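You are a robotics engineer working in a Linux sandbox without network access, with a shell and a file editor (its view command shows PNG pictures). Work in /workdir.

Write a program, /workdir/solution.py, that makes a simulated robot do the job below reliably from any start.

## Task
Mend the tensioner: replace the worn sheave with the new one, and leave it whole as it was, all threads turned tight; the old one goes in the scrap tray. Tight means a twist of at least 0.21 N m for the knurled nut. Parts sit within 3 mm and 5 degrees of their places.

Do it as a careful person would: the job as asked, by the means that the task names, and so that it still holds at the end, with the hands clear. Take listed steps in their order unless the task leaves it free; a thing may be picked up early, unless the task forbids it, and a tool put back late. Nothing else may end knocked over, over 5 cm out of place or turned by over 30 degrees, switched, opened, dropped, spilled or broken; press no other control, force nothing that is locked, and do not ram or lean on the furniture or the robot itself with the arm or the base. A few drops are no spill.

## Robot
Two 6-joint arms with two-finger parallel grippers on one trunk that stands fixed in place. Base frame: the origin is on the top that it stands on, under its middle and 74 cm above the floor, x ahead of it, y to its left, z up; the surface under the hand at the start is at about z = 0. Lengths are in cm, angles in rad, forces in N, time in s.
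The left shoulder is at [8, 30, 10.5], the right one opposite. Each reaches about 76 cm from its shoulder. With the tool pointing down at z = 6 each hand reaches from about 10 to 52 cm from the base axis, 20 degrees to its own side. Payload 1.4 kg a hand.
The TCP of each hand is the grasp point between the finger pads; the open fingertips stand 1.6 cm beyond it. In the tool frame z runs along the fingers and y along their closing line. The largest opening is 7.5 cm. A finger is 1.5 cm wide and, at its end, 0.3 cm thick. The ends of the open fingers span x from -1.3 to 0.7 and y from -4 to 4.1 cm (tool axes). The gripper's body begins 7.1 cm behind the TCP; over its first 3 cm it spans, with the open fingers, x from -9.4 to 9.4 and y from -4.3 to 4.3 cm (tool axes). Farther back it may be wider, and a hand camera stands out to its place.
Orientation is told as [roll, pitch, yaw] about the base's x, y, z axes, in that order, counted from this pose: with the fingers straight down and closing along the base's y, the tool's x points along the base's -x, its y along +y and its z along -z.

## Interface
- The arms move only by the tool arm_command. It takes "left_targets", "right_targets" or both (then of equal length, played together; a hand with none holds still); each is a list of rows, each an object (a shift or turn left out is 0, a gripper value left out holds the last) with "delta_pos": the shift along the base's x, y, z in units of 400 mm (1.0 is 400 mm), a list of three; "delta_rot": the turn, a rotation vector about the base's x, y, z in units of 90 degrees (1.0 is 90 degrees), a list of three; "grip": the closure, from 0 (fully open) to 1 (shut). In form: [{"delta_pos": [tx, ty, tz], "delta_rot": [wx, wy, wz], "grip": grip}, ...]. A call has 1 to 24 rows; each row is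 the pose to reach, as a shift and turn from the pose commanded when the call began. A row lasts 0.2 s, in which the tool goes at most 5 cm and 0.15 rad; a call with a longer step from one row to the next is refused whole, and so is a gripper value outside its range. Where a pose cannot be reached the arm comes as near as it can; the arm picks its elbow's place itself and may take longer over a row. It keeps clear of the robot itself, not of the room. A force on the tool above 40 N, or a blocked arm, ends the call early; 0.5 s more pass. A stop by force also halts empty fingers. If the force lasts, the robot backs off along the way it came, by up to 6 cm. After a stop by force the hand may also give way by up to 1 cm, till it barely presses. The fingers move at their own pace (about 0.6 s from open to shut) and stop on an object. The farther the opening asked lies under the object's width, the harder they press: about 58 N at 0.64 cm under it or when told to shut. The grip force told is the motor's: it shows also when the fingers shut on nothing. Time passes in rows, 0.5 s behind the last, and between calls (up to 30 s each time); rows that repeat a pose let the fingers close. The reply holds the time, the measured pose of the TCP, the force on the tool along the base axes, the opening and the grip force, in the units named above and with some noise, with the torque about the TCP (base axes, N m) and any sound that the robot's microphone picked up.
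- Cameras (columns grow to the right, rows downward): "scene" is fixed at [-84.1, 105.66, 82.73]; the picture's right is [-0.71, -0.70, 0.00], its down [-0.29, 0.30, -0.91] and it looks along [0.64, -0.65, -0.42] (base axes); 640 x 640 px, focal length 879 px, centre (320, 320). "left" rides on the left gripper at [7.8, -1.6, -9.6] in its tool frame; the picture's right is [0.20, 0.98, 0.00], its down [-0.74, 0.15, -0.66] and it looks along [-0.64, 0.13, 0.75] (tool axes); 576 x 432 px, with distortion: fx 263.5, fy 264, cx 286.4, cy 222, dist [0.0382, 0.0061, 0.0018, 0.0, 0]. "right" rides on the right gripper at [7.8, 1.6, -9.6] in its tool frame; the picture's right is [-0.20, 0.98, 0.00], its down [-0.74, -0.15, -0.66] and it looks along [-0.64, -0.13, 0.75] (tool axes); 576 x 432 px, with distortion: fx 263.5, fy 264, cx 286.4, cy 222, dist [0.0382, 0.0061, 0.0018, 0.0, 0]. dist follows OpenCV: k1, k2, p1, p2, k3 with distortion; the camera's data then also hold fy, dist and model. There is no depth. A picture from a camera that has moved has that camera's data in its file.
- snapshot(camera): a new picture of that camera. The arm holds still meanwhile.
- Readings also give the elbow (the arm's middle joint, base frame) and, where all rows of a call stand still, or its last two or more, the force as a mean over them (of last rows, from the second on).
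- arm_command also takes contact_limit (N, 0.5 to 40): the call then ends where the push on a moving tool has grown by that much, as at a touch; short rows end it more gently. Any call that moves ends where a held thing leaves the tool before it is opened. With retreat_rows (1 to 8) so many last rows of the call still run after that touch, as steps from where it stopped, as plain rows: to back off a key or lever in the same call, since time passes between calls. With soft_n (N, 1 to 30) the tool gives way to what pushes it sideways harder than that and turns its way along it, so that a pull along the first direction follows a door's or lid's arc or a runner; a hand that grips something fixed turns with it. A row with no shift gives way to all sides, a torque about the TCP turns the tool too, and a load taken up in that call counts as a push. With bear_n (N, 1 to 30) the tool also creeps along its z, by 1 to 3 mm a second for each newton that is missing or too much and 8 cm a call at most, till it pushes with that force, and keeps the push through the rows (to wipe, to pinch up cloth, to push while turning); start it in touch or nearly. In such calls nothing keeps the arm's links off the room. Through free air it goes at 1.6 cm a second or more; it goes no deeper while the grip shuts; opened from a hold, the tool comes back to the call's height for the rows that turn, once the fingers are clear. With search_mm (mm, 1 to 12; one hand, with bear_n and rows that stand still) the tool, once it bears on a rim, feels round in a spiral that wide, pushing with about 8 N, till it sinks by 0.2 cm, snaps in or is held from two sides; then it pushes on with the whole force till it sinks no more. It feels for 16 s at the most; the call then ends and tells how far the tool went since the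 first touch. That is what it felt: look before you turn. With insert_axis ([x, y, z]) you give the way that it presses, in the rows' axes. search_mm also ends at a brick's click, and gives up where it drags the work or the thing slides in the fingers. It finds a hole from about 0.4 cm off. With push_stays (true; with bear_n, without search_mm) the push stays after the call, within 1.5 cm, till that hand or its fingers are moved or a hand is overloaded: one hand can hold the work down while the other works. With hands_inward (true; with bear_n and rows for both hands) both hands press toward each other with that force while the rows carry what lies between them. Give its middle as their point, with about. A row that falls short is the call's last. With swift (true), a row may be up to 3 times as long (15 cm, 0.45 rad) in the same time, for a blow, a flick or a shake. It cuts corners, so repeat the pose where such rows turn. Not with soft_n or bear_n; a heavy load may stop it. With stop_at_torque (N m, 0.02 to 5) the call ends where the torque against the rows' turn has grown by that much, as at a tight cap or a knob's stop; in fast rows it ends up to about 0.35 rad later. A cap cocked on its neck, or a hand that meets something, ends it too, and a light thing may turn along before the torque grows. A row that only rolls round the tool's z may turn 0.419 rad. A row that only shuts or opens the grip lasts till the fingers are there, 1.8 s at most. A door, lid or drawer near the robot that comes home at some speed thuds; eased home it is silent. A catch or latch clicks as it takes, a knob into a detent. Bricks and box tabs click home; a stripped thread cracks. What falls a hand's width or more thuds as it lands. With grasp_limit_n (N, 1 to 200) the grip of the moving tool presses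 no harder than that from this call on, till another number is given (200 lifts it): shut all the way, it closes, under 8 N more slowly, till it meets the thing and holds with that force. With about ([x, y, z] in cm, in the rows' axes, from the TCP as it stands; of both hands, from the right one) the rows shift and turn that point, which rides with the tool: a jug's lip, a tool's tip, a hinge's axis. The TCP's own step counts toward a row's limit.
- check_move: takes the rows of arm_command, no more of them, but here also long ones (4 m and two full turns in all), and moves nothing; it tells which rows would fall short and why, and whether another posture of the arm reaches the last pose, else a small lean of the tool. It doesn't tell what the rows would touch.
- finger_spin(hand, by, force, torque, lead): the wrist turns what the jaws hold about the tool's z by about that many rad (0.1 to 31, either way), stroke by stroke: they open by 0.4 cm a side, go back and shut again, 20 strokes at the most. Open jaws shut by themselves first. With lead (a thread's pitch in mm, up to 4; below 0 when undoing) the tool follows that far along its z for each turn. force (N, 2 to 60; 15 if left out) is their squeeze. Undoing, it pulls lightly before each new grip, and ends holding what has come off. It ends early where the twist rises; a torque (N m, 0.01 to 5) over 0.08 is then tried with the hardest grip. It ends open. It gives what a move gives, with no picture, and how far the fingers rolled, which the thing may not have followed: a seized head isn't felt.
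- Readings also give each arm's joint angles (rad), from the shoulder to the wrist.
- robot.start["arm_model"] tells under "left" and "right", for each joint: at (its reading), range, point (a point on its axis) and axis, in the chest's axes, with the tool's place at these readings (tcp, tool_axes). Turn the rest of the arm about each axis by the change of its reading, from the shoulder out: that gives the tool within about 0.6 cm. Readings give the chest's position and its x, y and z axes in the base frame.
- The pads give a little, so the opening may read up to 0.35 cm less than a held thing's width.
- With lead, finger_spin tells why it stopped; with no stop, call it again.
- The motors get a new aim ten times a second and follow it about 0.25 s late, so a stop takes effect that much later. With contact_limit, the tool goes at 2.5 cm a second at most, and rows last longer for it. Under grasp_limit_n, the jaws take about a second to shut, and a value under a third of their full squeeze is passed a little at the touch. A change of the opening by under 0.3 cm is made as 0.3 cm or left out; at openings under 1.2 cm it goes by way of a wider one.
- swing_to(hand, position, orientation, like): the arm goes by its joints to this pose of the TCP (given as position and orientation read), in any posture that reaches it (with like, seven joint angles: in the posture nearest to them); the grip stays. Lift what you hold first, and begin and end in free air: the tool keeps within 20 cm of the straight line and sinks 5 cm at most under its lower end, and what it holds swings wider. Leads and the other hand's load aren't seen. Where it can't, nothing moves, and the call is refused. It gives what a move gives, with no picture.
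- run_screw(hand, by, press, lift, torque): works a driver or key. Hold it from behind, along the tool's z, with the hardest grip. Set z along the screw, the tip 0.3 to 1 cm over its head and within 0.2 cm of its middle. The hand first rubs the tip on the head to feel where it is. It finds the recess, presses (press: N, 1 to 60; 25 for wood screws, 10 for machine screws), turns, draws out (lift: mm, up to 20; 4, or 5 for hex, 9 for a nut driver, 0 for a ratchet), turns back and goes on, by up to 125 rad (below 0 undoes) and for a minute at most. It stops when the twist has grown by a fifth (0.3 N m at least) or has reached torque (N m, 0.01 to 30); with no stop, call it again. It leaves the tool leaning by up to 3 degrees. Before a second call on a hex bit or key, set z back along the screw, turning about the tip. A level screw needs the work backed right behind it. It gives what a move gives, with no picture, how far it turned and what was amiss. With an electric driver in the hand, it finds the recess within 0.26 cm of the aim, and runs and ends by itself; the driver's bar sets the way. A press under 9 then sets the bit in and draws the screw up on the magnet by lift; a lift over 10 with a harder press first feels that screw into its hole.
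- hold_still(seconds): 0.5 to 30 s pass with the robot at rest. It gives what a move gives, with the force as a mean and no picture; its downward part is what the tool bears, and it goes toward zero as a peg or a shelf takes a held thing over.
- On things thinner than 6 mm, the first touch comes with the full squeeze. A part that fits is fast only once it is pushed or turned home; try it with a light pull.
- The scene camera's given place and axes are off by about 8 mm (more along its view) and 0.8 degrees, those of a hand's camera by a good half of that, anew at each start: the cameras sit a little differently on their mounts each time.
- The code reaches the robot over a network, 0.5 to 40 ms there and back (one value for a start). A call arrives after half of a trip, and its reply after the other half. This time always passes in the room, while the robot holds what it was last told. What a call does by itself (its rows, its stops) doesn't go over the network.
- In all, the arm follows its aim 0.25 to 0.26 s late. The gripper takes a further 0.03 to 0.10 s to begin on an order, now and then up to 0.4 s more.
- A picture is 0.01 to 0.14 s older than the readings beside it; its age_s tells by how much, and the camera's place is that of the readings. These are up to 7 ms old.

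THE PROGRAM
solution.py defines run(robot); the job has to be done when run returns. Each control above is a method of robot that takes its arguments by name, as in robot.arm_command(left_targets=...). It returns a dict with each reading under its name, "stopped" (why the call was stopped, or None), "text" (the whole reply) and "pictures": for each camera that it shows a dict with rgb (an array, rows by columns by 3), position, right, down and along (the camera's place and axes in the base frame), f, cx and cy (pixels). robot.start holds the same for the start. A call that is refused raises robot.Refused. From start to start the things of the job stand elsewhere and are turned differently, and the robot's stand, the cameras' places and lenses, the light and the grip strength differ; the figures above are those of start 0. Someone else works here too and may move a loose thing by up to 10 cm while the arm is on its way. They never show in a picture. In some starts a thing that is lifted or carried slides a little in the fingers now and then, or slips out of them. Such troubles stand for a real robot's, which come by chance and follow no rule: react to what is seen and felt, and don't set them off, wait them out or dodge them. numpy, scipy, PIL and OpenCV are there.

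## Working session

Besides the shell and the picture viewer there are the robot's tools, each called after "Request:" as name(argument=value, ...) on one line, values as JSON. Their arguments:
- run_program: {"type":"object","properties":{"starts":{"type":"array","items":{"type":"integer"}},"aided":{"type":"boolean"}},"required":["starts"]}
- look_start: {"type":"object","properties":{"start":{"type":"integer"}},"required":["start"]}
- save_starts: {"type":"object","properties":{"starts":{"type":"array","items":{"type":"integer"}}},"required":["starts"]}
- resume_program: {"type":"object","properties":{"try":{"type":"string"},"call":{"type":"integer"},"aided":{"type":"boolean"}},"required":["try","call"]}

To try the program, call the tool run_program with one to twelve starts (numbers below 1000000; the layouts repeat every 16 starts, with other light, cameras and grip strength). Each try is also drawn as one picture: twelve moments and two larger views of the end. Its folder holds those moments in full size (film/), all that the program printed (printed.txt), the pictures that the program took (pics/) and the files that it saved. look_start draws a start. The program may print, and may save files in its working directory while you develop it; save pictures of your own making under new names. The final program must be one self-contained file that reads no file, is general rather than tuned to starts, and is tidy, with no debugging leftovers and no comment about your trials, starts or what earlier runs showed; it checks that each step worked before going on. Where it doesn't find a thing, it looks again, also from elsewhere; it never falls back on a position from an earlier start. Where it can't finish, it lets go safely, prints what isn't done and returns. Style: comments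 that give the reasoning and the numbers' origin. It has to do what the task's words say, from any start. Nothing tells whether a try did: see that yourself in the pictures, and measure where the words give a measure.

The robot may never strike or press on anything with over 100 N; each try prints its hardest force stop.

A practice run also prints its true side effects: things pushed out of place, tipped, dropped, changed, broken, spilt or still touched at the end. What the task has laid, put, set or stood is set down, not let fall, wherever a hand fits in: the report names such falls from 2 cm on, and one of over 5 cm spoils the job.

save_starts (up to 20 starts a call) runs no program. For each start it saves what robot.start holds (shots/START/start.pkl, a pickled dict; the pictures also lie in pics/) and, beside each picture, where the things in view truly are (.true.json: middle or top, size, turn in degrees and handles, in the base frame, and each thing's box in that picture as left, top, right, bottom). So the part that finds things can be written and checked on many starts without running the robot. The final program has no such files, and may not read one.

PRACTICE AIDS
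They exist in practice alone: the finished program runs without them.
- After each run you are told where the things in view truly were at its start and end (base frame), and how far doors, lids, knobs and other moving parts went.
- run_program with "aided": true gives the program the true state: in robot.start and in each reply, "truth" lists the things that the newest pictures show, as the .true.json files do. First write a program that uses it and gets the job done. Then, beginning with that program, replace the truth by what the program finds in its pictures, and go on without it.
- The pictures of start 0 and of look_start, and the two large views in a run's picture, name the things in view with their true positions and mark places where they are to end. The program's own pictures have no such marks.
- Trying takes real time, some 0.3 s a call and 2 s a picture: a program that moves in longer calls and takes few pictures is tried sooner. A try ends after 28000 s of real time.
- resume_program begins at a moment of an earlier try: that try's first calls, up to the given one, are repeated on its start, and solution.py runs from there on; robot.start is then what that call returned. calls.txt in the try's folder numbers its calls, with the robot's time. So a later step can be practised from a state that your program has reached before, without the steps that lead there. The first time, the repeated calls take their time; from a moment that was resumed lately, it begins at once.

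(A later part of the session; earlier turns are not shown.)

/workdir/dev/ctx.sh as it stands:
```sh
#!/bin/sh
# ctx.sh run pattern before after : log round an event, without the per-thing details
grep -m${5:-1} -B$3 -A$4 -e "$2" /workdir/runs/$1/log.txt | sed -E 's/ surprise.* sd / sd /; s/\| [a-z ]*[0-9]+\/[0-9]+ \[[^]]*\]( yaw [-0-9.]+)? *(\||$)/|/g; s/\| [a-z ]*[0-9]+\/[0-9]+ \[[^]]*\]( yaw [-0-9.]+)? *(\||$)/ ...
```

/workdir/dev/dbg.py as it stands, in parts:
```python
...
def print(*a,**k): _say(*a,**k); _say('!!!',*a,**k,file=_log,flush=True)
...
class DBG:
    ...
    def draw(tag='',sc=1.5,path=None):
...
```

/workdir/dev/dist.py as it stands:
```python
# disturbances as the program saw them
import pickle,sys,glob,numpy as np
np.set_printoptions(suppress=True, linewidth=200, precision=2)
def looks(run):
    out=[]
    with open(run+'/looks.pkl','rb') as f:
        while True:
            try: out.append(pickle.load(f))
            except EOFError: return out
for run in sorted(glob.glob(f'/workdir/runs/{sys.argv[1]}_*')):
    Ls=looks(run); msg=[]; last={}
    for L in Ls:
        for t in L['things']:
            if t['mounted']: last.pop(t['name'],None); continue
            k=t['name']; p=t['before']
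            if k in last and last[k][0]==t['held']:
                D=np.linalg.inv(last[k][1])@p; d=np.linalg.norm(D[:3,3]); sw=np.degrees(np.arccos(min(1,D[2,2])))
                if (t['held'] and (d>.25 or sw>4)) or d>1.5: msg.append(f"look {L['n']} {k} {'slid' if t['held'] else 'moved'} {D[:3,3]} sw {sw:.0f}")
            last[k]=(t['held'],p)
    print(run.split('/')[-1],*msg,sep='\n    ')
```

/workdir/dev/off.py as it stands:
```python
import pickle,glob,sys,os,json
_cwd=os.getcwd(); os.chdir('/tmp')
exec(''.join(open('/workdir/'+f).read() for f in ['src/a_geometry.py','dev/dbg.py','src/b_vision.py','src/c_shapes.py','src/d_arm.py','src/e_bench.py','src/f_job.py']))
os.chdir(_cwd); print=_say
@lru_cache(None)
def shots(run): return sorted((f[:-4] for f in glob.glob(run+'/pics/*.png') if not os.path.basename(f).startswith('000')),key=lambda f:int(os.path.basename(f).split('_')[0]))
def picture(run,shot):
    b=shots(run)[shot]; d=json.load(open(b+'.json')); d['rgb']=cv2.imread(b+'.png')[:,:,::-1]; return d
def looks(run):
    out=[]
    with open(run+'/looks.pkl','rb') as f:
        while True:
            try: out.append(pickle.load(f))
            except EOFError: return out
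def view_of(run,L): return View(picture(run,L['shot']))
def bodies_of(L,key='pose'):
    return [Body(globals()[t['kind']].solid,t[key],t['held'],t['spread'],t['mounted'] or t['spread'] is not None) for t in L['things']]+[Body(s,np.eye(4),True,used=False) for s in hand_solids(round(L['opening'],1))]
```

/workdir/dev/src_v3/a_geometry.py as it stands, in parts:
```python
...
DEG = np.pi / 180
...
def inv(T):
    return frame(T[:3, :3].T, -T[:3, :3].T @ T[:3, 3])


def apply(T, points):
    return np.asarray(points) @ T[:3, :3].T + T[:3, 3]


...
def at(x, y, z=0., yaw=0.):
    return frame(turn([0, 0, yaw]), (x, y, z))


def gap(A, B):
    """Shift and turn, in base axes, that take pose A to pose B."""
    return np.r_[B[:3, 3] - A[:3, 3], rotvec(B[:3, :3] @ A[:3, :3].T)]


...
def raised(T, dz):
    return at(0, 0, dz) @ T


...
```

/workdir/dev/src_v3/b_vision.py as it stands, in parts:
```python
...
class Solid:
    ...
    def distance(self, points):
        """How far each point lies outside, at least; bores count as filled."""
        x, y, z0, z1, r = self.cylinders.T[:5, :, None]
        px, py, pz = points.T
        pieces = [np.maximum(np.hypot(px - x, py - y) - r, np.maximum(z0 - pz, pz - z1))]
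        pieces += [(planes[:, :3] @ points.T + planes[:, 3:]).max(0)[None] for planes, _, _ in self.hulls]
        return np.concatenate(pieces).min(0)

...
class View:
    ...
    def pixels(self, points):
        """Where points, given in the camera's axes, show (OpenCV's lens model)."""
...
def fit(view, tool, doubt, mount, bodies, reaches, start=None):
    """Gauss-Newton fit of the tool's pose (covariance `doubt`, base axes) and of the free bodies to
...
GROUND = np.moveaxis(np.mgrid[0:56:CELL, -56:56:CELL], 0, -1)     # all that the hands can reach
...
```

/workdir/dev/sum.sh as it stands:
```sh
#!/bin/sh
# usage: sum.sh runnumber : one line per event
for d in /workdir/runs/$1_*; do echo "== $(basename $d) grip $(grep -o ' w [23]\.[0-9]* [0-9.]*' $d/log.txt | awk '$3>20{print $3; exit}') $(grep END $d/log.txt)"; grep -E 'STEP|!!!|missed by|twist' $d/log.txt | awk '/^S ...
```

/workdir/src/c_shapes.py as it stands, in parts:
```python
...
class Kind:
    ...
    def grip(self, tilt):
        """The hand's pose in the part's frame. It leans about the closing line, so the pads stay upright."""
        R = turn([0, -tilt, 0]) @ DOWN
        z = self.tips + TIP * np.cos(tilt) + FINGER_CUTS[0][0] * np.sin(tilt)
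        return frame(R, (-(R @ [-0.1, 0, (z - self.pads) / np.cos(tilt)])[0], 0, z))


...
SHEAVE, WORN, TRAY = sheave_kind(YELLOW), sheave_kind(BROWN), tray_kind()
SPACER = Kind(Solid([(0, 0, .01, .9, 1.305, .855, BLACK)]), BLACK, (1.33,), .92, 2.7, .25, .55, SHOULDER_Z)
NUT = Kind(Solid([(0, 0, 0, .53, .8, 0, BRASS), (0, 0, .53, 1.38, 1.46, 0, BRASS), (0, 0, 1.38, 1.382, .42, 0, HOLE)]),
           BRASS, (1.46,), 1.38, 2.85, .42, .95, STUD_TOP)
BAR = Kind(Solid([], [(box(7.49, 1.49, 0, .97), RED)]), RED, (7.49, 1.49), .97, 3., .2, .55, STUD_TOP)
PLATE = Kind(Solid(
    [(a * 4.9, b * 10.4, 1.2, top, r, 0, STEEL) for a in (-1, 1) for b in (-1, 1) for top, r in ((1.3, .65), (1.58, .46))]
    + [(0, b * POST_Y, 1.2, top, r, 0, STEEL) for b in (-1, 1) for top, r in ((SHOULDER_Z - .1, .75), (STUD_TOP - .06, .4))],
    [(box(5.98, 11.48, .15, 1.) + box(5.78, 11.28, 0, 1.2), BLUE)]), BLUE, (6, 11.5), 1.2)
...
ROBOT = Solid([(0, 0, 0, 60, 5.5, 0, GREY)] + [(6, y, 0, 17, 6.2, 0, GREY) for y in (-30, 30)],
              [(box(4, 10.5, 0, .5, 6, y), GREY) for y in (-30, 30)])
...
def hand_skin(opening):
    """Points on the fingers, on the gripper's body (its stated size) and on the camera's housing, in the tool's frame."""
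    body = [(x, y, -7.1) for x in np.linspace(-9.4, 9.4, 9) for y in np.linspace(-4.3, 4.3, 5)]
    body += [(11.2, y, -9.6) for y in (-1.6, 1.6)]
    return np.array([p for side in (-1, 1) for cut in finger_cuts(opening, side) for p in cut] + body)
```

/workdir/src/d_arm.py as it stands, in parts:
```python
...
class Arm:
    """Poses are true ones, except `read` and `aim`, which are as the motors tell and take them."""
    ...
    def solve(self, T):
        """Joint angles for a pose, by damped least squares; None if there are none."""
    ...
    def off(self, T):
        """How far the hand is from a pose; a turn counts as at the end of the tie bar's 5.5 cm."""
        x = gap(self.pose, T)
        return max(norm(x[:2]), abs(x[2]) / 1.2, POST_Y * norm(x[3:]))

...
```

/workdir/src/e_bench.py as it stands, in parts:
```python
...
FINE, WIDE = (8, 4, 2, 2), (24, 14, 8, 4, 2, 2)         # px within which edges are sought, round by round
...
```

```bash
cd /workdir; sh dev/sum.sh 034 | cut -c1-150; python dev/dist.py 034
```

```text
== 034_start123459 grip 53.2 END real 638 cpu 38
  @worn sheave in the scrap tray call 263
     !!! Trying again: the scrap tray is not where it was.
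  twists 0.16 0.21 0.2 0.37 0.44 0.47 0.16 0.24 0.28 0.37 0.42 0.42 0.56 f=0.04
== 034_start1606 grip 55.6 END real 741 cpu 92
  @tie bar on the tensioner call 371
     !!! Trying again: the tensioner does not look as expected.
     !!! Trying again: the tensioner does not look as expected.
     !!! Trying again: the tensioner does not look as expected.
     !!! Trying again: the tensioner does not look as expected.
     !!! Trying again: the tensioner does not look as expected.
  @left nut on the tensioner call 455
     !!! Trying again: the right arm stopped: stopped in row 12 (right hand): the held thing left the tool; the commanded pose is now the measured one
     !!! Trying again: the left nut is nowhere to be seen.
     !!! Trying again: the left nut is nowhere to be seen.
     !!! Trying again: the left nut is nowhere to be seen.
     !!! Trying again: the left nut is nowhere to be seen.
     !!! Trying again: the left nut is nowhere to be seen.
     !!! Trying again: the left nut is nowhere to be seen.
     !!! Trying again: the left nut is nowhere to be seen.
     !!! Given up: the left nut could not be put on the tensioner. Not done: put the left nut on the tensioner; put the right nut on the tensioner.
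  twists f=
== 034_start30000 grip 58.2 END real 626 cpu 34
  twists 0.26 0.31 0.4 0.57 0.16 0.28 0.33 0.37 0.49 0.54 f=0.05
== 034_start30017 grip 58.3 END real 660 cpu 38
  @new sheave on the tensioner call 301
            missed by [ 0.06 -0.08 -0.   -0.   -0.01  0.  ]
  twists 0.13 0.25 0.33 0.39 0.46 0.52 0.28 0.26 0.4 0.41 0.52 f=0.04
== 034_start30034 grip 56.1 END real 630 cpu 36
  @new sheave on the tensioner call 298
            missed by [ 0.   -0.01 -0.   -0.    0.   -0.  ]
            missed by [ 0.16  0.1  -0.   -0.   -0.   -0.  ]
  twists 0.19 0.26 0.39 0.39 0.46 0.18 0.27 0.34 0.42 0.47 f=0.04
== 034_start30051 grip 53.1 END real 422 cpu 26
  @tie bar on the tensioner call 407
     !!! Trying again: the tie bar is not where it was.
     !!! Trying again: no hand can get at the tie bar.
     !!! Trying again: no hand can get at the tie bar.
     !!! Trying again: no hand can get at the tie bar.
     !!! Trying again: no hand can get at the tie bar.
     !!! Trying again: no hand can get at the tie bar.
     !!! Trying again: no hand can get at the tie bar.
     !!! Trying again: no hand can get at the tie bar.
     !!! Given up: the tie bar could not be put on the tensioner. Not done: put the tie bar on the tensioner; put the left nut on the tensioner; put t
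  twists f=
== 034_start30068 grip 58.9 END real 648 cpu 36
  twists 0.19 0.32 0.3 0.23 0.26 0.3 0.28 0.35 0.44 0.37 0.36 0.61 0.23 0.25 0.31 0.37 0.43 0.53 f=0.05
== 034_start30085 grip 57.8 END real 647 cpu 39
  @new sheave on the tensioner call 295
            missed by [ 0.03 -0.03 -0.   -0.    0.01  0.  ]
            missed by [ 0.12 -0.16 -0.    0.    0.   -0.  ]
  @left nut on the tensioner call 423
     !!! Trying again: the left nut is not where it was.
  twists 0.21 0.3 0.37 0.45 0.53 0.2 0.25 0.33 0.37 0.52 f=0.05
== 034_start30102 grip 55.8 END real 525 cpu 32
  @new sheave on the tensioner call 297
            missed by [ 0.02 -0.08 -0.   -0.    0.01 -0.  ]
            missed by [ 0.13 -0.01 -0.    0.    0.    0.  ]
            missed by [-0.2  -0.08 -0.    0.   -0.   -0.  ]
  @right nut on the tensioner call 531
     !!! Trying again: the right nut is not where it was.
     !!! Trying again: no hand can get at the right nut.
     !!! Trying again: no hand can get at the right nut.
     !!! Trying again: no hand can get at the right nut.
     !!! Trying again: no hand can get at the right nut.
     !!! Trying again: no hand can get at the right nut.
     !!! Trying again: no hand can get at the right nut.
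     !!! Trying again: no hand can get at the right nut.
     !!! Given up: the right nut could not be put on the tensioner. Not done: put the right nut on the tensioner.
  twists 0.23 0.27 0.29 0.43 0.45 0.51 f=0.06
== 034_start30119 grip 54.0 END real 666 cpu 38
  twists 0.23 0.25 0.34 0.42 0.41 0.52 0.25 0.29 0.37 0.4 0.48 f=0.05
== 034_start30136 grip 52.8 END real 629 cpu 35
  twists 0.21 0.27 0.36 0.38 0.45 0.51 0.17 0.25 0.33 0.33 0.43 0.53 f=0.06
== 034_start30153 grip 51.1 END real 646 cpu 39
  twists 0.18 0.22 0.29 0.4 0.45 0.19 0.29 0.33 0.55 f=0.04
034_start123459
    look 46 scrap tray moved [-1.74  0.83 -0.  ] sw 0
034_start1606
034_start30000
034_start30017
034_start30034
    look 63 left nut slid [ 0.2  -0.01  0.19] sw 1
034_start30051
034_start30068
    look 65 left nut slid [0.12 0.   0.25] sw 1
034_start30085
    look 152 left nut moved [33.98 -9.92  0.  ] sw 0
    look 162 left nut moved [-33.97   9.94  -0.  ] sw 0
    look 177 left nut moved [-3.35 -5.92 -0.  ] sw 0
034_start30102
    look 39 right nut slid [ 0.1  -0.    0.23] sw 1
    look 154 right nut moved [-1.72  0.58  0.  ] sw 0
034_start30119
034_start30136
034_start30153
```

```bash
cd /workdir; W=260 sh dev/ctx.sh 034_start1606 "STEP tie bar on the tens" 0 60 | grep -v '^ *\[' | head -40; echo; grep -n "truth" runs/034_start1606/log.txt | tail -12 | cut -c1-250
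```

```text
STEP tie bar on the tensioner call 371 real 406 cpu 24
 look 132 [376] r pos [ 13.92 -12.37 7.93] sd 0.05 165/206 | right nut 0/0 [ 17.99 -23.98 -0. ] | worn sheave 0/0 [ 26.05 -37.82 0.4 ] | left upper sheave 36/37 [30.21 -5.32 5.17] 
 look 133 [378] r pos [ 13.97 -12.28 3.97] sd 0.06 86/120 | right nut 0/0 [ 17.99 -23.98 -0. ] | worn sheave 0/0 [ 26.05 -37.82 0.4 ] | left upper sheave 15/15 [30.17 -5.34 5.15] 
 look 134 [380] r pos [ 13.35 -12.29 1.78] sd 0.17 22/94 | right nut 0/0 [ 17.99 -23.98 -0. ] | worn sheave 0/0 [ 26.05 -37.82 0.4 ] | left upper sheave 0/4 [30.18 -5.33 5.16] 
!!! Trying again: the tensioner does not look as expected.
 look 135 [384] r pos [ 14.04 -12.27 7.97] sd 0.07 158/202 | right nut 0/0 [ 17.99 -23.98 -0. ] | worn sheave 0/0 [ 26.05 -37.82 0.4 ] | left upper sheave 33/34 [30.21 -5.32 5.17] 
 look 136 [386] r pos [ 13.91 -12.4 3.89] sd 0.09 83/116 | right nut 0/0 [ 17.99 -23.98 -0. ] | worn sheave 0/0 [ 26.05 -37.82 0.4 ] | left upper sheave 14/14 [30.17 -5.34 5.16] 
 look 137 [388] r pos [ 13.33 -12.57 1.83] sd 0.17 18/96 | right nut 0/0 [ 17.99 -23.98 -0. ] | worn sheave 0/0 [ 26.05 -37.82 0.4 ] | left upper sheave 0/4 [30.18 -5.33 5.16] 
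!!! Trying again: the tensioner does not look as expected.
 look 138 [392] r pos [ 13.92 -12.39 7.94] sd 0.08 158/201 | right nut 0/0 [ 17.99 -23.98 -0. ] | worn sheave 0/0 [ 26.05 -37.82 0.4 ] | left upper sheave 33/34 [30.21 -5.33 5.17] 
 look 139 [394] r pos [ 13.9 -12.29 3.99] sd 0.09 87/122 | right nut 0/0 [ 17.99 -23.98 -0. ] | worn sheave 0/0 [ 26.05 -37.82 0.4 ] | left upper sheave 15/15 [30.17 -5.33 5.16] 
 look 140 [396] r pos [ 13.36 -12.68 1.84] sd 0.17 27/92 | right nut 0/0 [ 17.99 -23.98 -0. ] | worn sheave 0/0 [ 26.05 -37.82 0.4 ] | left upper sheave 0/4 [30.18 -5.33 5.16] 
!!! Trying again: the tensioner does not look as expected.
 look 141 [400] r pos [ 13.97 -12.31 8.14] sd 0.07 164/204 | right nut 0/0 [ 17.99 -23.98 -0. ] | worn sheave 0/0 [ 26.05 -37.82 0.4 ] | left upper sheave 35/35 [30.21 -5.32 5.17] 
 look 142 [402] r pos [ 13.96 -12.35 3.91] sd 0.09 83/116 | right nut 0/0 [ 17.99 -23.98 -0. ] | worn sheave 0/0 [ 26.05 -37.82 0.4 ] | left upper sheave 14/14 [30.17 -5.33 5.16] 
 look 143 [404] r pos [ 14. -12.26 1.66] sd 0.17 26/90 | right nut 0/0 [ 17.99 -23.98 -0. ] | worn sheave 0/0 [ 26.05 -37.82 0.4 ] | left upper sheave 0/4 [30.18 -5.33 5.16] 
!!! Trying again: the tensioner does not look as expected.
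 look 144 [408] r pos [ 13.95 -12.24 8. ] sd 0.08 156/200 | right nut 0/0 [ 17.99 -23.98 -0. ] | worn sheave 0/0 [ 26.05 -37.82 0.4 ] | left upper sheave 33/34 [30.21 -5.33 5.17] 
 look 145 [411] r pos [ 14.03 -12.23 3.86] sd 0.09 85/119 | right nut 0/0 [ 17.99 -23.98 -0. ] | worn sheave 0/0 [ 26.05 -37.82 0.4 ] | left upper sheave 15/15 [30.16 -5.33 5.16] 
 look 146 [415] r pos [ 13.38 -12.68 1.73] sd 0.17 27/86 | right nut 0/0 [ 17.99 -23.98 -0. ] | worn sheave 0/0 [ 26.05 -37.82 0.4 ] | left upper sheave 0/4 [30.18 -5.33 5.16] 
!!! Trying again: the tensioner does not look as expected.
 look 147 [419] r pos [ 13.87 -12.28 8.08] sd 0.08 160/202 | right nut 0/0 [ 17.99 -23.98 -0. ] | worn sheave 0/0 [ 26.05 -37.82 0.4 ] | left upper sheave 33/34 [30.21 -5.32 5.17] 
 look 148 [421] r pos [ 13.93 -12.23 4.06] sd 0.09 87/122 | right nut 0/0 [ 17.99 -23.98 -0. ] | worn sheave 0/0 [ 26.05 -37.82 0.4 ] | left upper sheave 15/16 [30.17 -5.34 5.16] 
 look 149 [425] r pos [ 14.06 -12.42 1.69] sd 0.1 54/89 | right nut 0/0 [ 17.99 -23.98 -0. ] | worn sheave 0/0 [ 26.05 -37.82 0.4 ] | left upper sheave 1/3 [30.17 -5.33 5.16] 

464:      truth: shaft spacer [30.5, -15.4, 9.9] y-89.0 t0
470:      truth: shaft spacer [30.6, -15.5, 9.9] y-89.0 t1
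479:      truth: shaft spacer [30.5, -15.5, 8.2] y-89.0 t0
548:      truth: tie bar [13.9, -10.1, 12.6] y-89.0 t1
551:      truth: tie bar [30.5, -9.9, 12.8] y-90.0 t0
557:      truth: tie bar [30.6, -9.9, 11.9] y-90.0 t1
563:      truth: tie bar [30.5, -10.0, 12.2] y-90.0 t1
567:      truth: tie bar [30.5, -10.0, 12.1] y-90.0 t1
575:      truth: tie bar [30.4, -10.1, 10.3] y-90.0 t1
578:      truth: tie bar [30.4, -10.1, 9.0] y-90.0 t1
583:      truth: tie bar [30.4, -10.1, 9.0] y-90.0 t0
603:      truth: knurled nut [20.3, -17.2, 1.4] y146.0 t90
```

```bash
cd /workdir; for s in 30051 30102 30085; do echo "== $s"; grep -E "truth|!!!|STEP" runs/034_start$s/log.txt | tail -n 45 | grep -B8 -A4 -m1 '!!!' | cut -c1-200; done
```

```text
== 30051
      truth: shaft spacer [25.5, -15.5, 11.8] y-89.0 t1
      truth: shaft spacer [25.5, -15.6, 9.9] y-89.0 t2
      truth: shaft spacer [25.6, -15.5, 10.1] y-89.0 t0
      truth: shaft spacer [25.5, -15.5, 9.9] y-89.0 t1
      truth: shaft spacer [25.5, -15.5, 8.5] y-89.0 t1
      truth: shaft spacer [25.5, -15.5, 8.0] y-89.0 t1
STEP tie bar on the tensioner call 407 real 417 cpu 25
      truth: tie bar [1.5, -10.8, 0.5] y-133.0 t0
!!! Trying again: the tie bar is not where it was.
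!!! Trying again: no hand can get at the tie bar.
!!! Trying again: no hand can get at the tie bar.
!!! Trying again: no hand can get at the tie bar.
!!! Trying again: no hand can get at the tie bar.
== 30102
STEP left nut on the tensioner call 425 real 421 cpu 26
      truth: knurled nut [19.4, -14.5, 12.7] y-163.0 t0
      truth: knurled nut [30.6, -4.5, 13.0] y-162.0 t1
      truth: knurled nut [30.5, -4.6, 12.2] y-162.0 t2
      truth: knurled nut [30.5, -4.5, 11.0] y-162.0 t0
STEP right nut on the tensioner call 531 real 519 cpu 30
      truth: knurled nut [15.4, -24.8, 0.7] y68.0 t0
      truth: knurled nut [14.3, -28.0, 0.7] y66.0 t0
!!! Trying again: the right nut is not where it was.
!!! Trying again: no hand can get at the right nut.
!!! Trying again: no hand can get at the right nut.
!!! Trying again: no hand can get at the right nut.
!!! Trying again: no hand can get at the right nut.
== 30085
      truth: tie bar [14.5, 14.5, 12.5] y-41.0 t0
      truth: tie bar [30.4, 5.0, 12.7] y-90.0 t1
      truth: tie bar [30.5, 5.0, 11.9] y-90.0 t1
      truth: tie bar [30.5, 4.9, 12.1] y-90.0 t1
      truth: tie bar [30.5, 4.9, 10.4] y-90.0 t1
      truth: tie bar [30.5, 4.9, 9.1] y-90.0 t0
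STEP left nut on the tensioner call 423 real 438 cpu 29
      truth: knurled nut [16.9, 13.5, 0.7] y-100.0 t0
!!! Trying again: the left nut is not where it was.
      truth: knurled nut [16.8, 13.5, 12.9] y-100.0 t0
      truth: knurled nut [30.4, 10.5, 13.0] y-80.0 t2
      truth: knurled nut [30.6, 10.6, 12.2] y-79.0 t2
      truth: knurled nut [30.5, 10.5, 12.3] y-79.0 t2
```

```bash
cd /workdir; python - <<'EOF'
import pickle,numpy as np
np.set_printoptions(suppress=True,precision=3,linewidth=200)
s=pickle.load(open('shots/0/start.pkl','rb'))
m=s['arm_model']['right']
for k in m: print(k,np.array(m[k]).tolist())
EOF
sed -n '596,606p' runs/034_start1606/log.txt | sed -E 's/ surprise.* sd / sd /' | cut -c1-330
grep -n "spot" runs/034_start30085/log.txt | cut -c1-150 | tail -22
ls runs/034_start1606/fit | grep -E '^13[34]'; ls runs/034_start30085/fit | grep -E '^1[45][0-9]' | tr '\n' ' '; cat dev/mont.py
```

```text
at [0.00698, 0.46269, 0.0, 1.27618, 1.44164, 1.56573, 0.01553]
range [[-2.58309, 3.01942], [-1.53589, 2.05949], [0.0, 0.0], [0.03491, 3.05433], [-1.53589, 1.53589], [0.03491, 3.10669], [-2.05949, 2.05949]]
point [[6.0, -30.0, -4.09], [8.0, -29.98, 0.0], [8.0, -29.98, 0.0], [19.78, -29.9, 23.63], [44.94, -29.72, 25.45], [48.6, -29.7, 17.9], [44.52, -29.71, 14.53]]
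axis [[0.0, 0.0, 1.0], [-0.0071, 1.0, 0.0], [0.0, 0.0, 0.0], [-0.0071, 1.0, 0.0], [-0.0071, 1.0, 0.0], [-0.9992, -0.007, 0.0387], [-0.0388, 0.0048, -0.9992]]
slides [False, False, False, False, False, False, False]
tcp [39.61, -29.61, 1.61]
tool_axes [[-0.9992, 0.0085, 0.0388], [0.0087, 1.0, 0.0045], [-0.0388, 0.0048, -0.9992]]
   [467] t=619.5 r pos [ 19.75 -16.09   1.93] spin 0 lag [-0.22 -0.18 -0.03] [-0.6  0.5 -0.1] F [-1.3 -1.9 -0.2] w 4.33 0.1   
  look 161 [468] r pos [ 19.69 -16.01   1.9 ] sd 0.04 141/184 | tie bar 0/0 [ 30.58 -10.81   8.47] yaw 94.2 | new sheave 8/9 [ 30.97 -16.3    5.16] | scrap tray 0/0 [ 25.85 -37.87  -0.  ] yaw 114.8 | right nut 43/59 [ 17.96 -24.    -0.  ] | left nut 63/72 [ 19.96 -15.89  -0.  ] | right lower sheave 35/37 [ 31.01 -16.28   1.84] |
   [469] t=620.6 r pos [ 19.66 -15.97   1.92] spin 0 lag [-0.22 -0.13 -0.01] [-0.6  0.4  0. ] F [ 0.1  0.1 -0.4] w 2.7 56.2   
   [470] t=623.8 r pos [ 19.64 -15.9    8.24] spin 0 lag [-0.07  0.12 -5.91] [ 0.2 -0.1 -0.1] F [0.6 0.4 0.7] w 0.0 43.0  stopped in row 12 (right hand): the held thing left the tool; the commanded pose is now the measured one ['stopped in row 12 (right hand): the held thing left the tool; the commanded pose is now the measured 
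!!! Trying again: the right arm stopped: stopped in row 12 (right hand): the held thing left the tool; the commanded pose is now the measured one.
   [471] t=625.3 r pos [ 19.55 -15.91  13.61] spin -1 lag [-0.08 -0.   -0.09] [ 0.1 -0.1  0.1] F [ 0.  -0.3 -0.5] w 0.0 42.9   
   [472] t=626.5 r pos [ 17.36 -18.5   14.88] spin 1 lag [ 0.24 -0.02 -0.12] [ 0.1 -0.4  0.1] F [-3.1 -2.7 -3.7] w 0.0 43.2   
      truth: knurled nut [20.3, -17.2, 1.4] y146.0 t90
  look 162 [473] r pos [ 17.48 -18.45  14.89] sd 0.06 194/223 | tie bar 22/26 [ 30.56 -10.84   8.47] yaw 94.1 | new sheave 16/18 [ 30.98 -16.32   5.16] | scrap tray 21/39 [ 25.9  -38.13  -0.  ] yaw 115.0 | right nut 34/40 [ 17.99 -23.99  -0.  ] | right lower sheave 36/36 [ 30.98 -16.29   1.83] | right lower spacer 0/0 [ 30.98 -1
  spot 163 left nut [ 21.  -18.5   0. ] -> [ 20.89 -19.07  -0.  ] yaw 0 14/39
  spot 164 left nut [ 49.5 -16.    0. ] -> [ 49.58 -15.67   0.  ] yaw 0 7/24
520:  spot 150 left nut [54.5 -0.5  0. ] -> [55.61  0.19  0.  ] yaw 0 7/30
521:  spot 151 left nut [46.  -7.5  0. ] -> [46.52 -7.51  0.  ] yaw 0 8/33
526:  spot 153 left nut [54. 17.  0.] -> [52.85 16.49 -0.  ] yaw -0 8/23
527:  spot 154 left nut [47.5 -0.5  0. ] -> [47.86 -0.68  0.  ] yaw 0 12/30
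528:  spot 155 left nut [54.5  1.   0. ] -> [53.9   0.84 -0.  ] yaw 0 7/24
529:  spot 156 left nut [52.5 -7.   0. ] -> [52.07 -7.16 -0.  ] yaw 0 9/29
536:  spot 158 left nut [18. 18.  0.] -> [18.03 17.97 -0.  ] yaw 0 43/44
537:  spot 159 left nut [ 23.5 -27.    0. ] -> [ 23.5 -27.    0. ] yaw -0 0/0
538:  spot 160 left nut [43.5  1.5  0. ] -> [43.5  1.5  0. ] yaw -0 0/0
539:  spot 161 left nut [39.   4.5  0. ] -> [39.   4.5  0. ] yaw -0 0/0
586:  spot 173 left nut [16.5 11.5  0. ] -> [16.31 11.34 -0.  ] yaw -0 59/64
587:  spot 174 left nut [51. -1.  0.] -> [51. -1.  0.] yaw -0 0/4
588:  spot 175 left nut [35. 12.  0.] -> [35. 12.  0.] yaw -0 0/0
589:  spot 176 left nut [48.  0.  0.] -> [48.  0.  0.] yaw -0 0/0
624:  spot 185 right nut [53.5 13.   0. ] -> [53.43 12.55  0.  ] yaw -0 7/29
625:  spot 186 right nut [54.5 -8.   0. ] -> [55.19 -7.62  0.  ] yaw -0 7/19
626:  spot 187 right nut [48. -3.  0.] -> [48.17 -2.98  0.  ] yaw 0 8/29
627:  spot 188 right nut [ 21.  -11.5   0. ] -> [ 20.03 -12.05   0.  ] yaw 0 7/9
630:  spot 190 right nut [ 20. -12.   0.] -> [ 20.05 -12.02   0.  ] yaw 0 16/23
631:  spot 191 right nut [46.5 -4.   0. ] -> [46.64 -3.58  0.  ] yaw -0 7/23
632:  spot 192 right nut [ 48.5 -18.    0. ] -> [ 48.6  -17.42  -0.  ] yaw -0 5/23
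633:  spot 193 right nut [ 45. -10.   0.] -> [ 44.97 -10.46   0.  ] yaw -0 10/29
133_r378.jpg
134_r380.jpg
140_spot.jpg 141_spot.jpg 142_r380.jpg 143_spot.jpg 144_spot.jpg 145_spot.jpg 146_spot.jpg 147_r382.jpg 148_spot.jpg 149_spot.jpg 150_spot.jpg 151_spot.jpg 152_r386.jpg 153_spot.jpg 154_spot.jpg 155_spot.jpg 156_spot.jpg 157_l391.jpg 158_spot.jpg 159_spot.jpg import sys,glob,os
from PIL import Image, ImageDraw
def mont(files,out,cols=3,scale=1.0,crop=None,rot=False):
    ims=[]
    for f in files:
        im=Image.open(f).convert('RGB')
        if crop: im=im.crop(crop)
        if rot: im=im.rotate(180)
        if scale!=1: im=im.resize((int(im.width*scale),int(im.height*scale)),Image.LANCZOS)
        ImageDraw.Draw(im).text((3,3),os.path.basename(f),fill=(255,0,255))
        ims.append(im)
    w=max(i.width for i in ims);h=max(i.height for i in ims)
    W=Image.new('RGB',(w*cols,h*((len(ims)+cols-1)//cols)))
    for i,im in enumerate(ims): W.paste(im,((i%cols)*w,(i//cols)*h))
    W.save(out)
if __name__=='__main__':
    import argparse
    a=argparse.ArgumentParser(); a.add_argument('files',nargs='+'); a.add_argument('-o',default='pics/m.png'); a.add_argument('-c',type=int,default=3); a.add_argument('-s',type=float,default=1); a.add_argument('--crop',type=int,nargs=4); a.add_argument('-r',action='store_true')
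    a=a.parse_args(); mont(a.files,a.o,a.c,a.s,a.crop,a.r)
```

```bash
cd /workdir; python dev/mont.py runs/034_start1606/fit/134_r380.jpg runs/034_start1606/fit/163_spot.jpg runs/034_start30085/fit/149_spot.jpg runs/034_start30085/fit/152_r386.jpg -c 2 -s 0.85 -o pics/m.png; sed -n '505,524p' runs/034_start30085/log.txt | sed -E 's/ surprise.* sd / sd /' | grep -E "spot|look" | sed -E 's/\| (tie|new|scrap|right|worn|left [lu])[^|]*//g' | cut -c1-200
```

```text
  look 142 [380] r pos [30.8  -1.76  9.61] sd 0.02 305/321 
  spot 143 left nut [54.5 18.   0. ] -> [53.33 16.8  -0.  ] yaw -0 13/21
  spot 144 left nut [48.  -0.5  0. ] -> [48.16 -0.55  0.  ] yaw 0 10/31
  spot 145 left nut [46.  -7.5  0. ] -> [46.51 -7.53  0.  ] yaw -0 8/33
  spot 146 left nut [54.5 -0.5  0. ] -> [55.42  0.27  0.  ] yaw 0 9/30
  look 147 [382] r pos [30.8  -1.76  9.23] sd 0.02 298/311 
  spot 148 left nut [54.  17.5  0. ] -> [53.4  16.88 -0.  ] yaw -0 13/18
  spot 149 left nut [48.  -0.5  0. ] -> [48.24 -0.49  0.  ] yaw 0 9/31
  spot 150 left nut [54.5 -0.5  0. ] -> [55.61  0.19  0.  ] yaw 0 7/30
  spot 151 left nut [46.  -7.5  0. ] -> [46.52 -7.51  0.  ] yaw 0 8/33
```

View /workdir/pics/m.png

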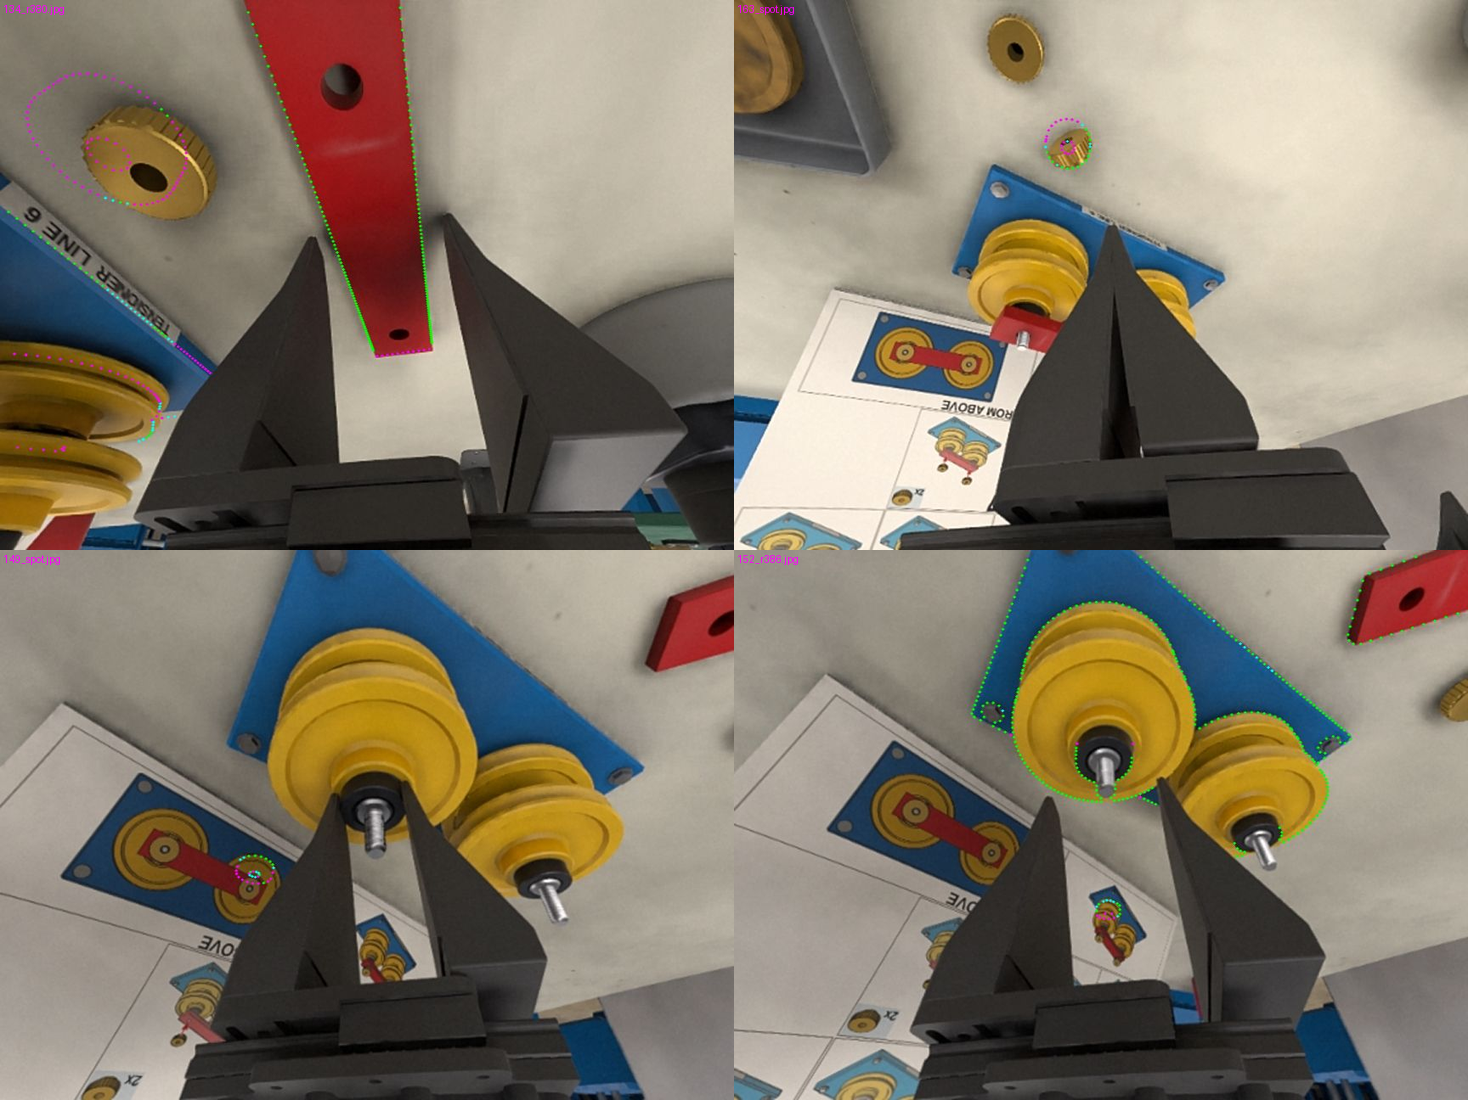

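```bash
cd /workdir; cat > /tmp/t1.py <<'EOF'
exec(open('/workdir/dev/off.py').read())
run='/workdir/runs/034_start1606'
Ls={L['n']:L for L in looks(run)}
for n in (133,134,137):
    L=Ls[n]; v=view_of(run,L); B=bodies_of(L,'before')
    pose,left=fit(v,L['prior'],L['doubt'],L['mount'],B,FINE)
    print(n,gap(L['prior'],pose)*[1,1,1,57,57,57],[(t['name'],b.matched,b.expected) for t,b in zip(L['things'],B) if b.expected], np.sqrt(np.diag(L['doubt']))*[1,1,1,57,57,57])
    DBG.draw(path=f'/workdir/pics/t{n}.png')
run='/workdir/runs/034_start30085'
for L in looks(run):
    t=[t for t in L['things'] if t['name']=='left nut']
    if 95<L['n']<180: print(L['n'],L['arm'][0],[(x['matched'],x['expected'],x['pose'][:2,3].round(1).tolist()) for x in t],end='; ')
EOF
python /tmp/t1.py; python dev/mont.py pics/t133.png pics/t134.png -c 2 -s 0.85 -o pics/m.png
```

```text
133 [-0.04  0.05 -0.01  0.16 -0.2   0.14] [('plate', np.int64(28), np.int64(60)), ('tie bar', np.int64(143), np.int64(143)), ('left nut', np.int64(62), np.int64(67)), ('left lower sheave', np.int64(43), np.int64(44)), ('left upper sheave', np.int64(15), np.int64(15)), ('left upper spacer', np.int64(0), np.int64(1))] [0.08 0.09 0.08 0.23 0.23 0.24]
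134 [-0.05  0.01 -0.02  0.19 -0.51  0.15] [('plate', np.int64(17), np.int64(50)), ('tie bar', np.int64(165), np.int64(165)), ('left nut', np.int64(66), np.int64(76)), ('left lower sheave', np.int64(35), np.int64(47)), ('left upper sheave', np.int64(0), np.int64(4))] [0.4  0.5  0.39 1.07 0.78 0.96]
137 [-0.1  -0.1  -0.03  0.02 -0.46 -0.06] [('plate', np.int64(17), np.int64(50)), ('tie bar', np.int64(165), np.int64(165)), ('left nut', np.int64(73), np.int64(76)), ('left lower sheave', np.int64(37), np.int64(48)), ('left upper sheave', np.int64(3), np.int64(4))] [0.41 0.51 0.4  1.09 0.81 0.98]
96 r [(np.int64(0), np.int64(0), [18.0, 17.9])]; 97 r [(np.int64(0), np.int64(0), [18.0, 17.9])]; 98 r [(np.int64(0), np.int64(0), [18.0, 17.9])]; 99 l [(np.int64(7), np.int64(9), [18.0, 17.9])]; 100 l [(np.int64(21), np.int64(25), [18.0, 17.9])]; 101 l [(np.int64(32), np.int64(40), [18.0, 17.9])]; 102 l [(np.int64(0), np.int64(0), [18.0, 17.9])]; 103 l [(np.int64(0), np.int64(0), [18.0, 17.9])]; 104 l [(np.int64(0), np.int64(0), [18.0, 17.9])]; 105 l [(np.int64(0), np.int64(0), [18.0, 17.9])]; 106 l [(np.int64(0), np.int64(0), [18.0, 17.9])]; 107 l [(np.int64(0), np.int64(0), [18.0, 17.9])]; 108 l [(np.int64(0), np.int64(0), [18.0, 17.9])]; 109 l [(np.int64(0), np.int64(0), [18.0, 17.9])]; 110 l [(np.int64(0), np.int64(0), [18.0, 17.9])]; 111 l [(np.int64(0), np.int64(0), [18.0, 17.9])]; 112 l [(np.int64(0), np.int64(0), [18.0, 17.9])]; 113 l [(np.int64(0), np.int64(0), [18.0, 17.9])]; 114 r [(np.int64(0), np.int64(0), [18.0, 17.9])]; 115 r [(np.int64(0), np.int64(0), [18.0, 17.9])]; 116 r [(np.int64(0), np.int64(0), [18.0, 17.9])]; 117 r [(np.int64(5), np.int64(7), [18.0, 17.8])]; 122 r []; 127 r []; 132 r []; 137 r []; 142 r []; 147 r []; 152 r [(np.int64(6), np.int64(19), [53.1, 16.6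])]; 157 l []; 162 l [(np.int64(50), np.int64(50), [18.1, 18.0])]; 163 l [(np.int64(50), np.int64(54), [18.1, 18.0])]; 164 l [(np.int64(27), np.int64(28), [18.0, 18.0])]; 165 l [(np.int64(0), np.int64(0), [18.0, 18.0])]; 166 l [(np.int64(0), np.int64(0), [18.0, 18.0])]; 167 l [(np.int64(0), np.int64(0), [18.0, 18.0])]; 168 l [(np.int64(0), np.int64(0), [18.0, 18.0])]; 169 l [(np.int64(0), np.int64(0), [18.0, 18.0])]; 170 l [(np.int64(0), np.int64(0), [18.0, 18.0])]; 171 l [(np.int64(49), np.int64(49), [18.0, 17.9])]; 172 l [(np.int64(0), np.int64(57), [18.0, 17.9])]; 177 l [(np.int64(48), np.int64(49), [16.3, 11.4])]; 178 l [(np.int64(54), np.int64(57), [16.3, 11.4])]; 179 l [(np.int64(62), np.int64(66), [16.3, 11.4])]; 
```

View /workdir/pics/m.png

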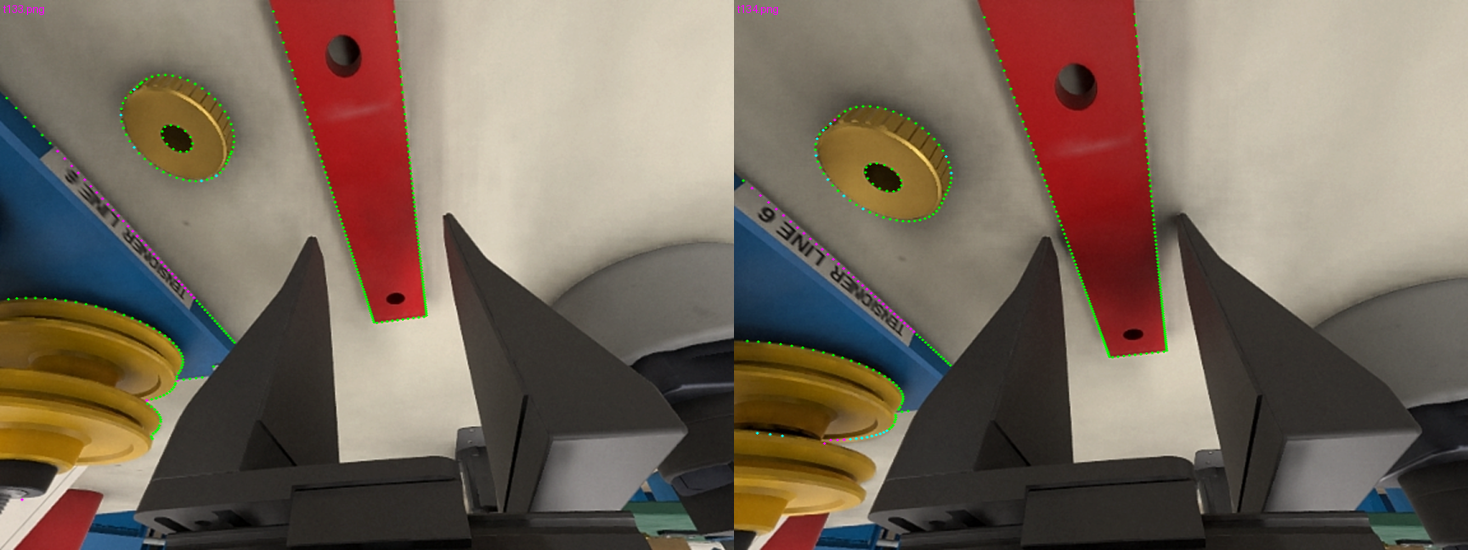

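```bash
cd /workdir; cat > /tmp/t2.py <<'EOF'
exec(open('/workdir/dev/off.py').read())
class R: start=pickle.load(open('/workdir/shots/0/start.pkl','rb'))
arm=Arm(R,'right')
skin=hand_skin(4.45)
def ok(T):
    q=arm.solve(T)
    return q is not None and np.minimum(q-arm.limits[:,0],arm.limits[:,1]-q).min()>0.04
leans=[-50,-40,-30,-20,-10,0,8,20,30,40]
print('leans',leans)
for r in (7.5,8.5,10,12,14,18,24,32,40,46,50,54):
    row=[]
    for spin in (0,30,60,90,115):
        s=''
        for l in leans:
            T=at(6+r,-30,0,spin*DEG)@NUT.grip(l*DEG)
            a=ok(T); b=ROBOT.distance(apply(T,skin)).min()>0.3; c=ok(raised(T,6))
            s+='#' if a and b and c else '+' if a and b else 'r' if a else '.'
        row.append(s)
    print(f'{r:5}',*row,sep='  ')
# label extent
run='/workdir/runs/034_start1606'
L={L['n']:L for L in looks(run)}[133]; v=view_of(run,L); cam=L['pose']@L['mount']; W=L['things'][0]['pose']
for y in (-4.5,-4,-3.5,-3,3,3.5,4,4.5): print(y,[(v.pixels(apply(inv(cam)@W,[-6,y,z]))*1.5*.85).round().tolist() for z in (0,1.2)])
EOF
python /tmp/t2.py
```

```text
leans [-50, -40, -30, -20, -10, 0, 8, 20, 30, 40]
  7.5  rrrrrrrrr.  rrrrrrrrr.  rrrrrrrrr.  rrrrrrrr..  rrrrrrr...
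  8.5  #rrrrrrrr.  rrrrrrrrrr  rrrrrrrrr.  rrrrrrrr..  rrrrrrr...
   10  +#rrrrrrr.  #rrrrrrrrr  rrrrrrrrr.  rrrrrrrr..  rrrrrrr...
   12  +##rrrrrrr  +#rrrrrrrr  ##rrrrrrrr  ########..  rr#####...
   14  ++##rrrrrr  +##rrrrrrr  ##########  #########.  #######...
   18  ++####rrrr  ++#####rrr  +#########  #########.  #######...
   24  ..+#######  .++#######  +#########  ##########  #######...
   32  ...+######  ...+######  .++#######  ##########  #######...
   40  ....+#####  ....+#####  ...+######  ##########  #######...
   46  .....+####  .....+####  .....+####  +++####+++  ######+...
   50  ......+###  ......+###  ......+###  ....++++..  #####++...
   54  .......+##  .......+##  ........+#  ..........  ###++.....
-4.5 [[48.0, 136.0], [25.0, 154.0]]
-4 [[62.0, 150.0], [40.0, 168.0]]
-3.5 [[74.0, 163.0], [54.0, 182.0]]
-3 [[85.0, 176.0], [67.0, 194.0]]
3 [[180.0, 279.0], [172.0, 298.0]]
3.5 [[186.0, 286.0], [178.0, 304.0]]
4 [[191.0, 292.0], [184.0, 310.0]]
4.5 [[196.0, 297.0], [189.0, 315.0]]
```

```bash
cd /workdir; cat > /tmp/t3.py <<'EOF'
exec(open('/workdir/dev/off.py').read())
seen={}
for run in sorted(glob.glob('/workdir/runs/03[124]_*')):
    n=int(run.split('start')[1])%16
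    cks=sorted(glob.glob(run+'/ck_*.pkl'),key=lambda f:int(f.split('_')[-1][:-4]))
    if len(cks)>4: seen[n]=cks[4]
S=3.2
tiles=[]
for n in sorted(seen):
    d=pickle.load(open(seen[n],'rb'))
    im=np.full((int(62*S),int(120*S),3),90,np.uint8)
    P=lambda x,y:(int((60-y)*S),int((58-x)*S))
    for x,y in GROUND[d['bare']]: cv2.circle(im,P(x,y),1,(220,220,220),-1)
    for y in (-30,30):
        cv2.circle(im,P(6,y),int(6.2*S),(0,0,0),-1)
        for r in (22,38): cv2.circle(im,P(6,y),int(r*S),(0,160,0),1)
    cv2.circle(im,P(0,0),int(5.5*S),(0,0,0),-1); cv2.circle(im,P(0,0),int(22*S),(0,160,0),1)
    for t in d['things']:
        k=globals()[t['kind']]
        if t['pose'] is None: continue
        pts=np.array([P(*p[:2]) for p in apply(t['pose'],k.skin)])
        cv2.fillConvexPoly(im,cv2.convexHull(pts),dict(PLATE=(200,100,0),BAR=(0,0,220),TRAY=(130,130,160),SPACER=(0,0,0),NUT=(0,140,200)).get(t['kind'],(0,220,240)))
    cv2.putText(im,str(n),(4,14),0,.5,(255,0,255),1); tiles.append(cv2.copyMakeBorder(im,1,1,1,1,0))
while len(tiles)%4: tiles.append(0*tiles[0])
cv2.imwrite('/workdir/pics/m.png',np.vstack([np.hstack(tiles[i:i+4]) for i in range(0,len(tiles),4)]))
EOF
python /tmp/t3.py
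```

```text
(no output)
```

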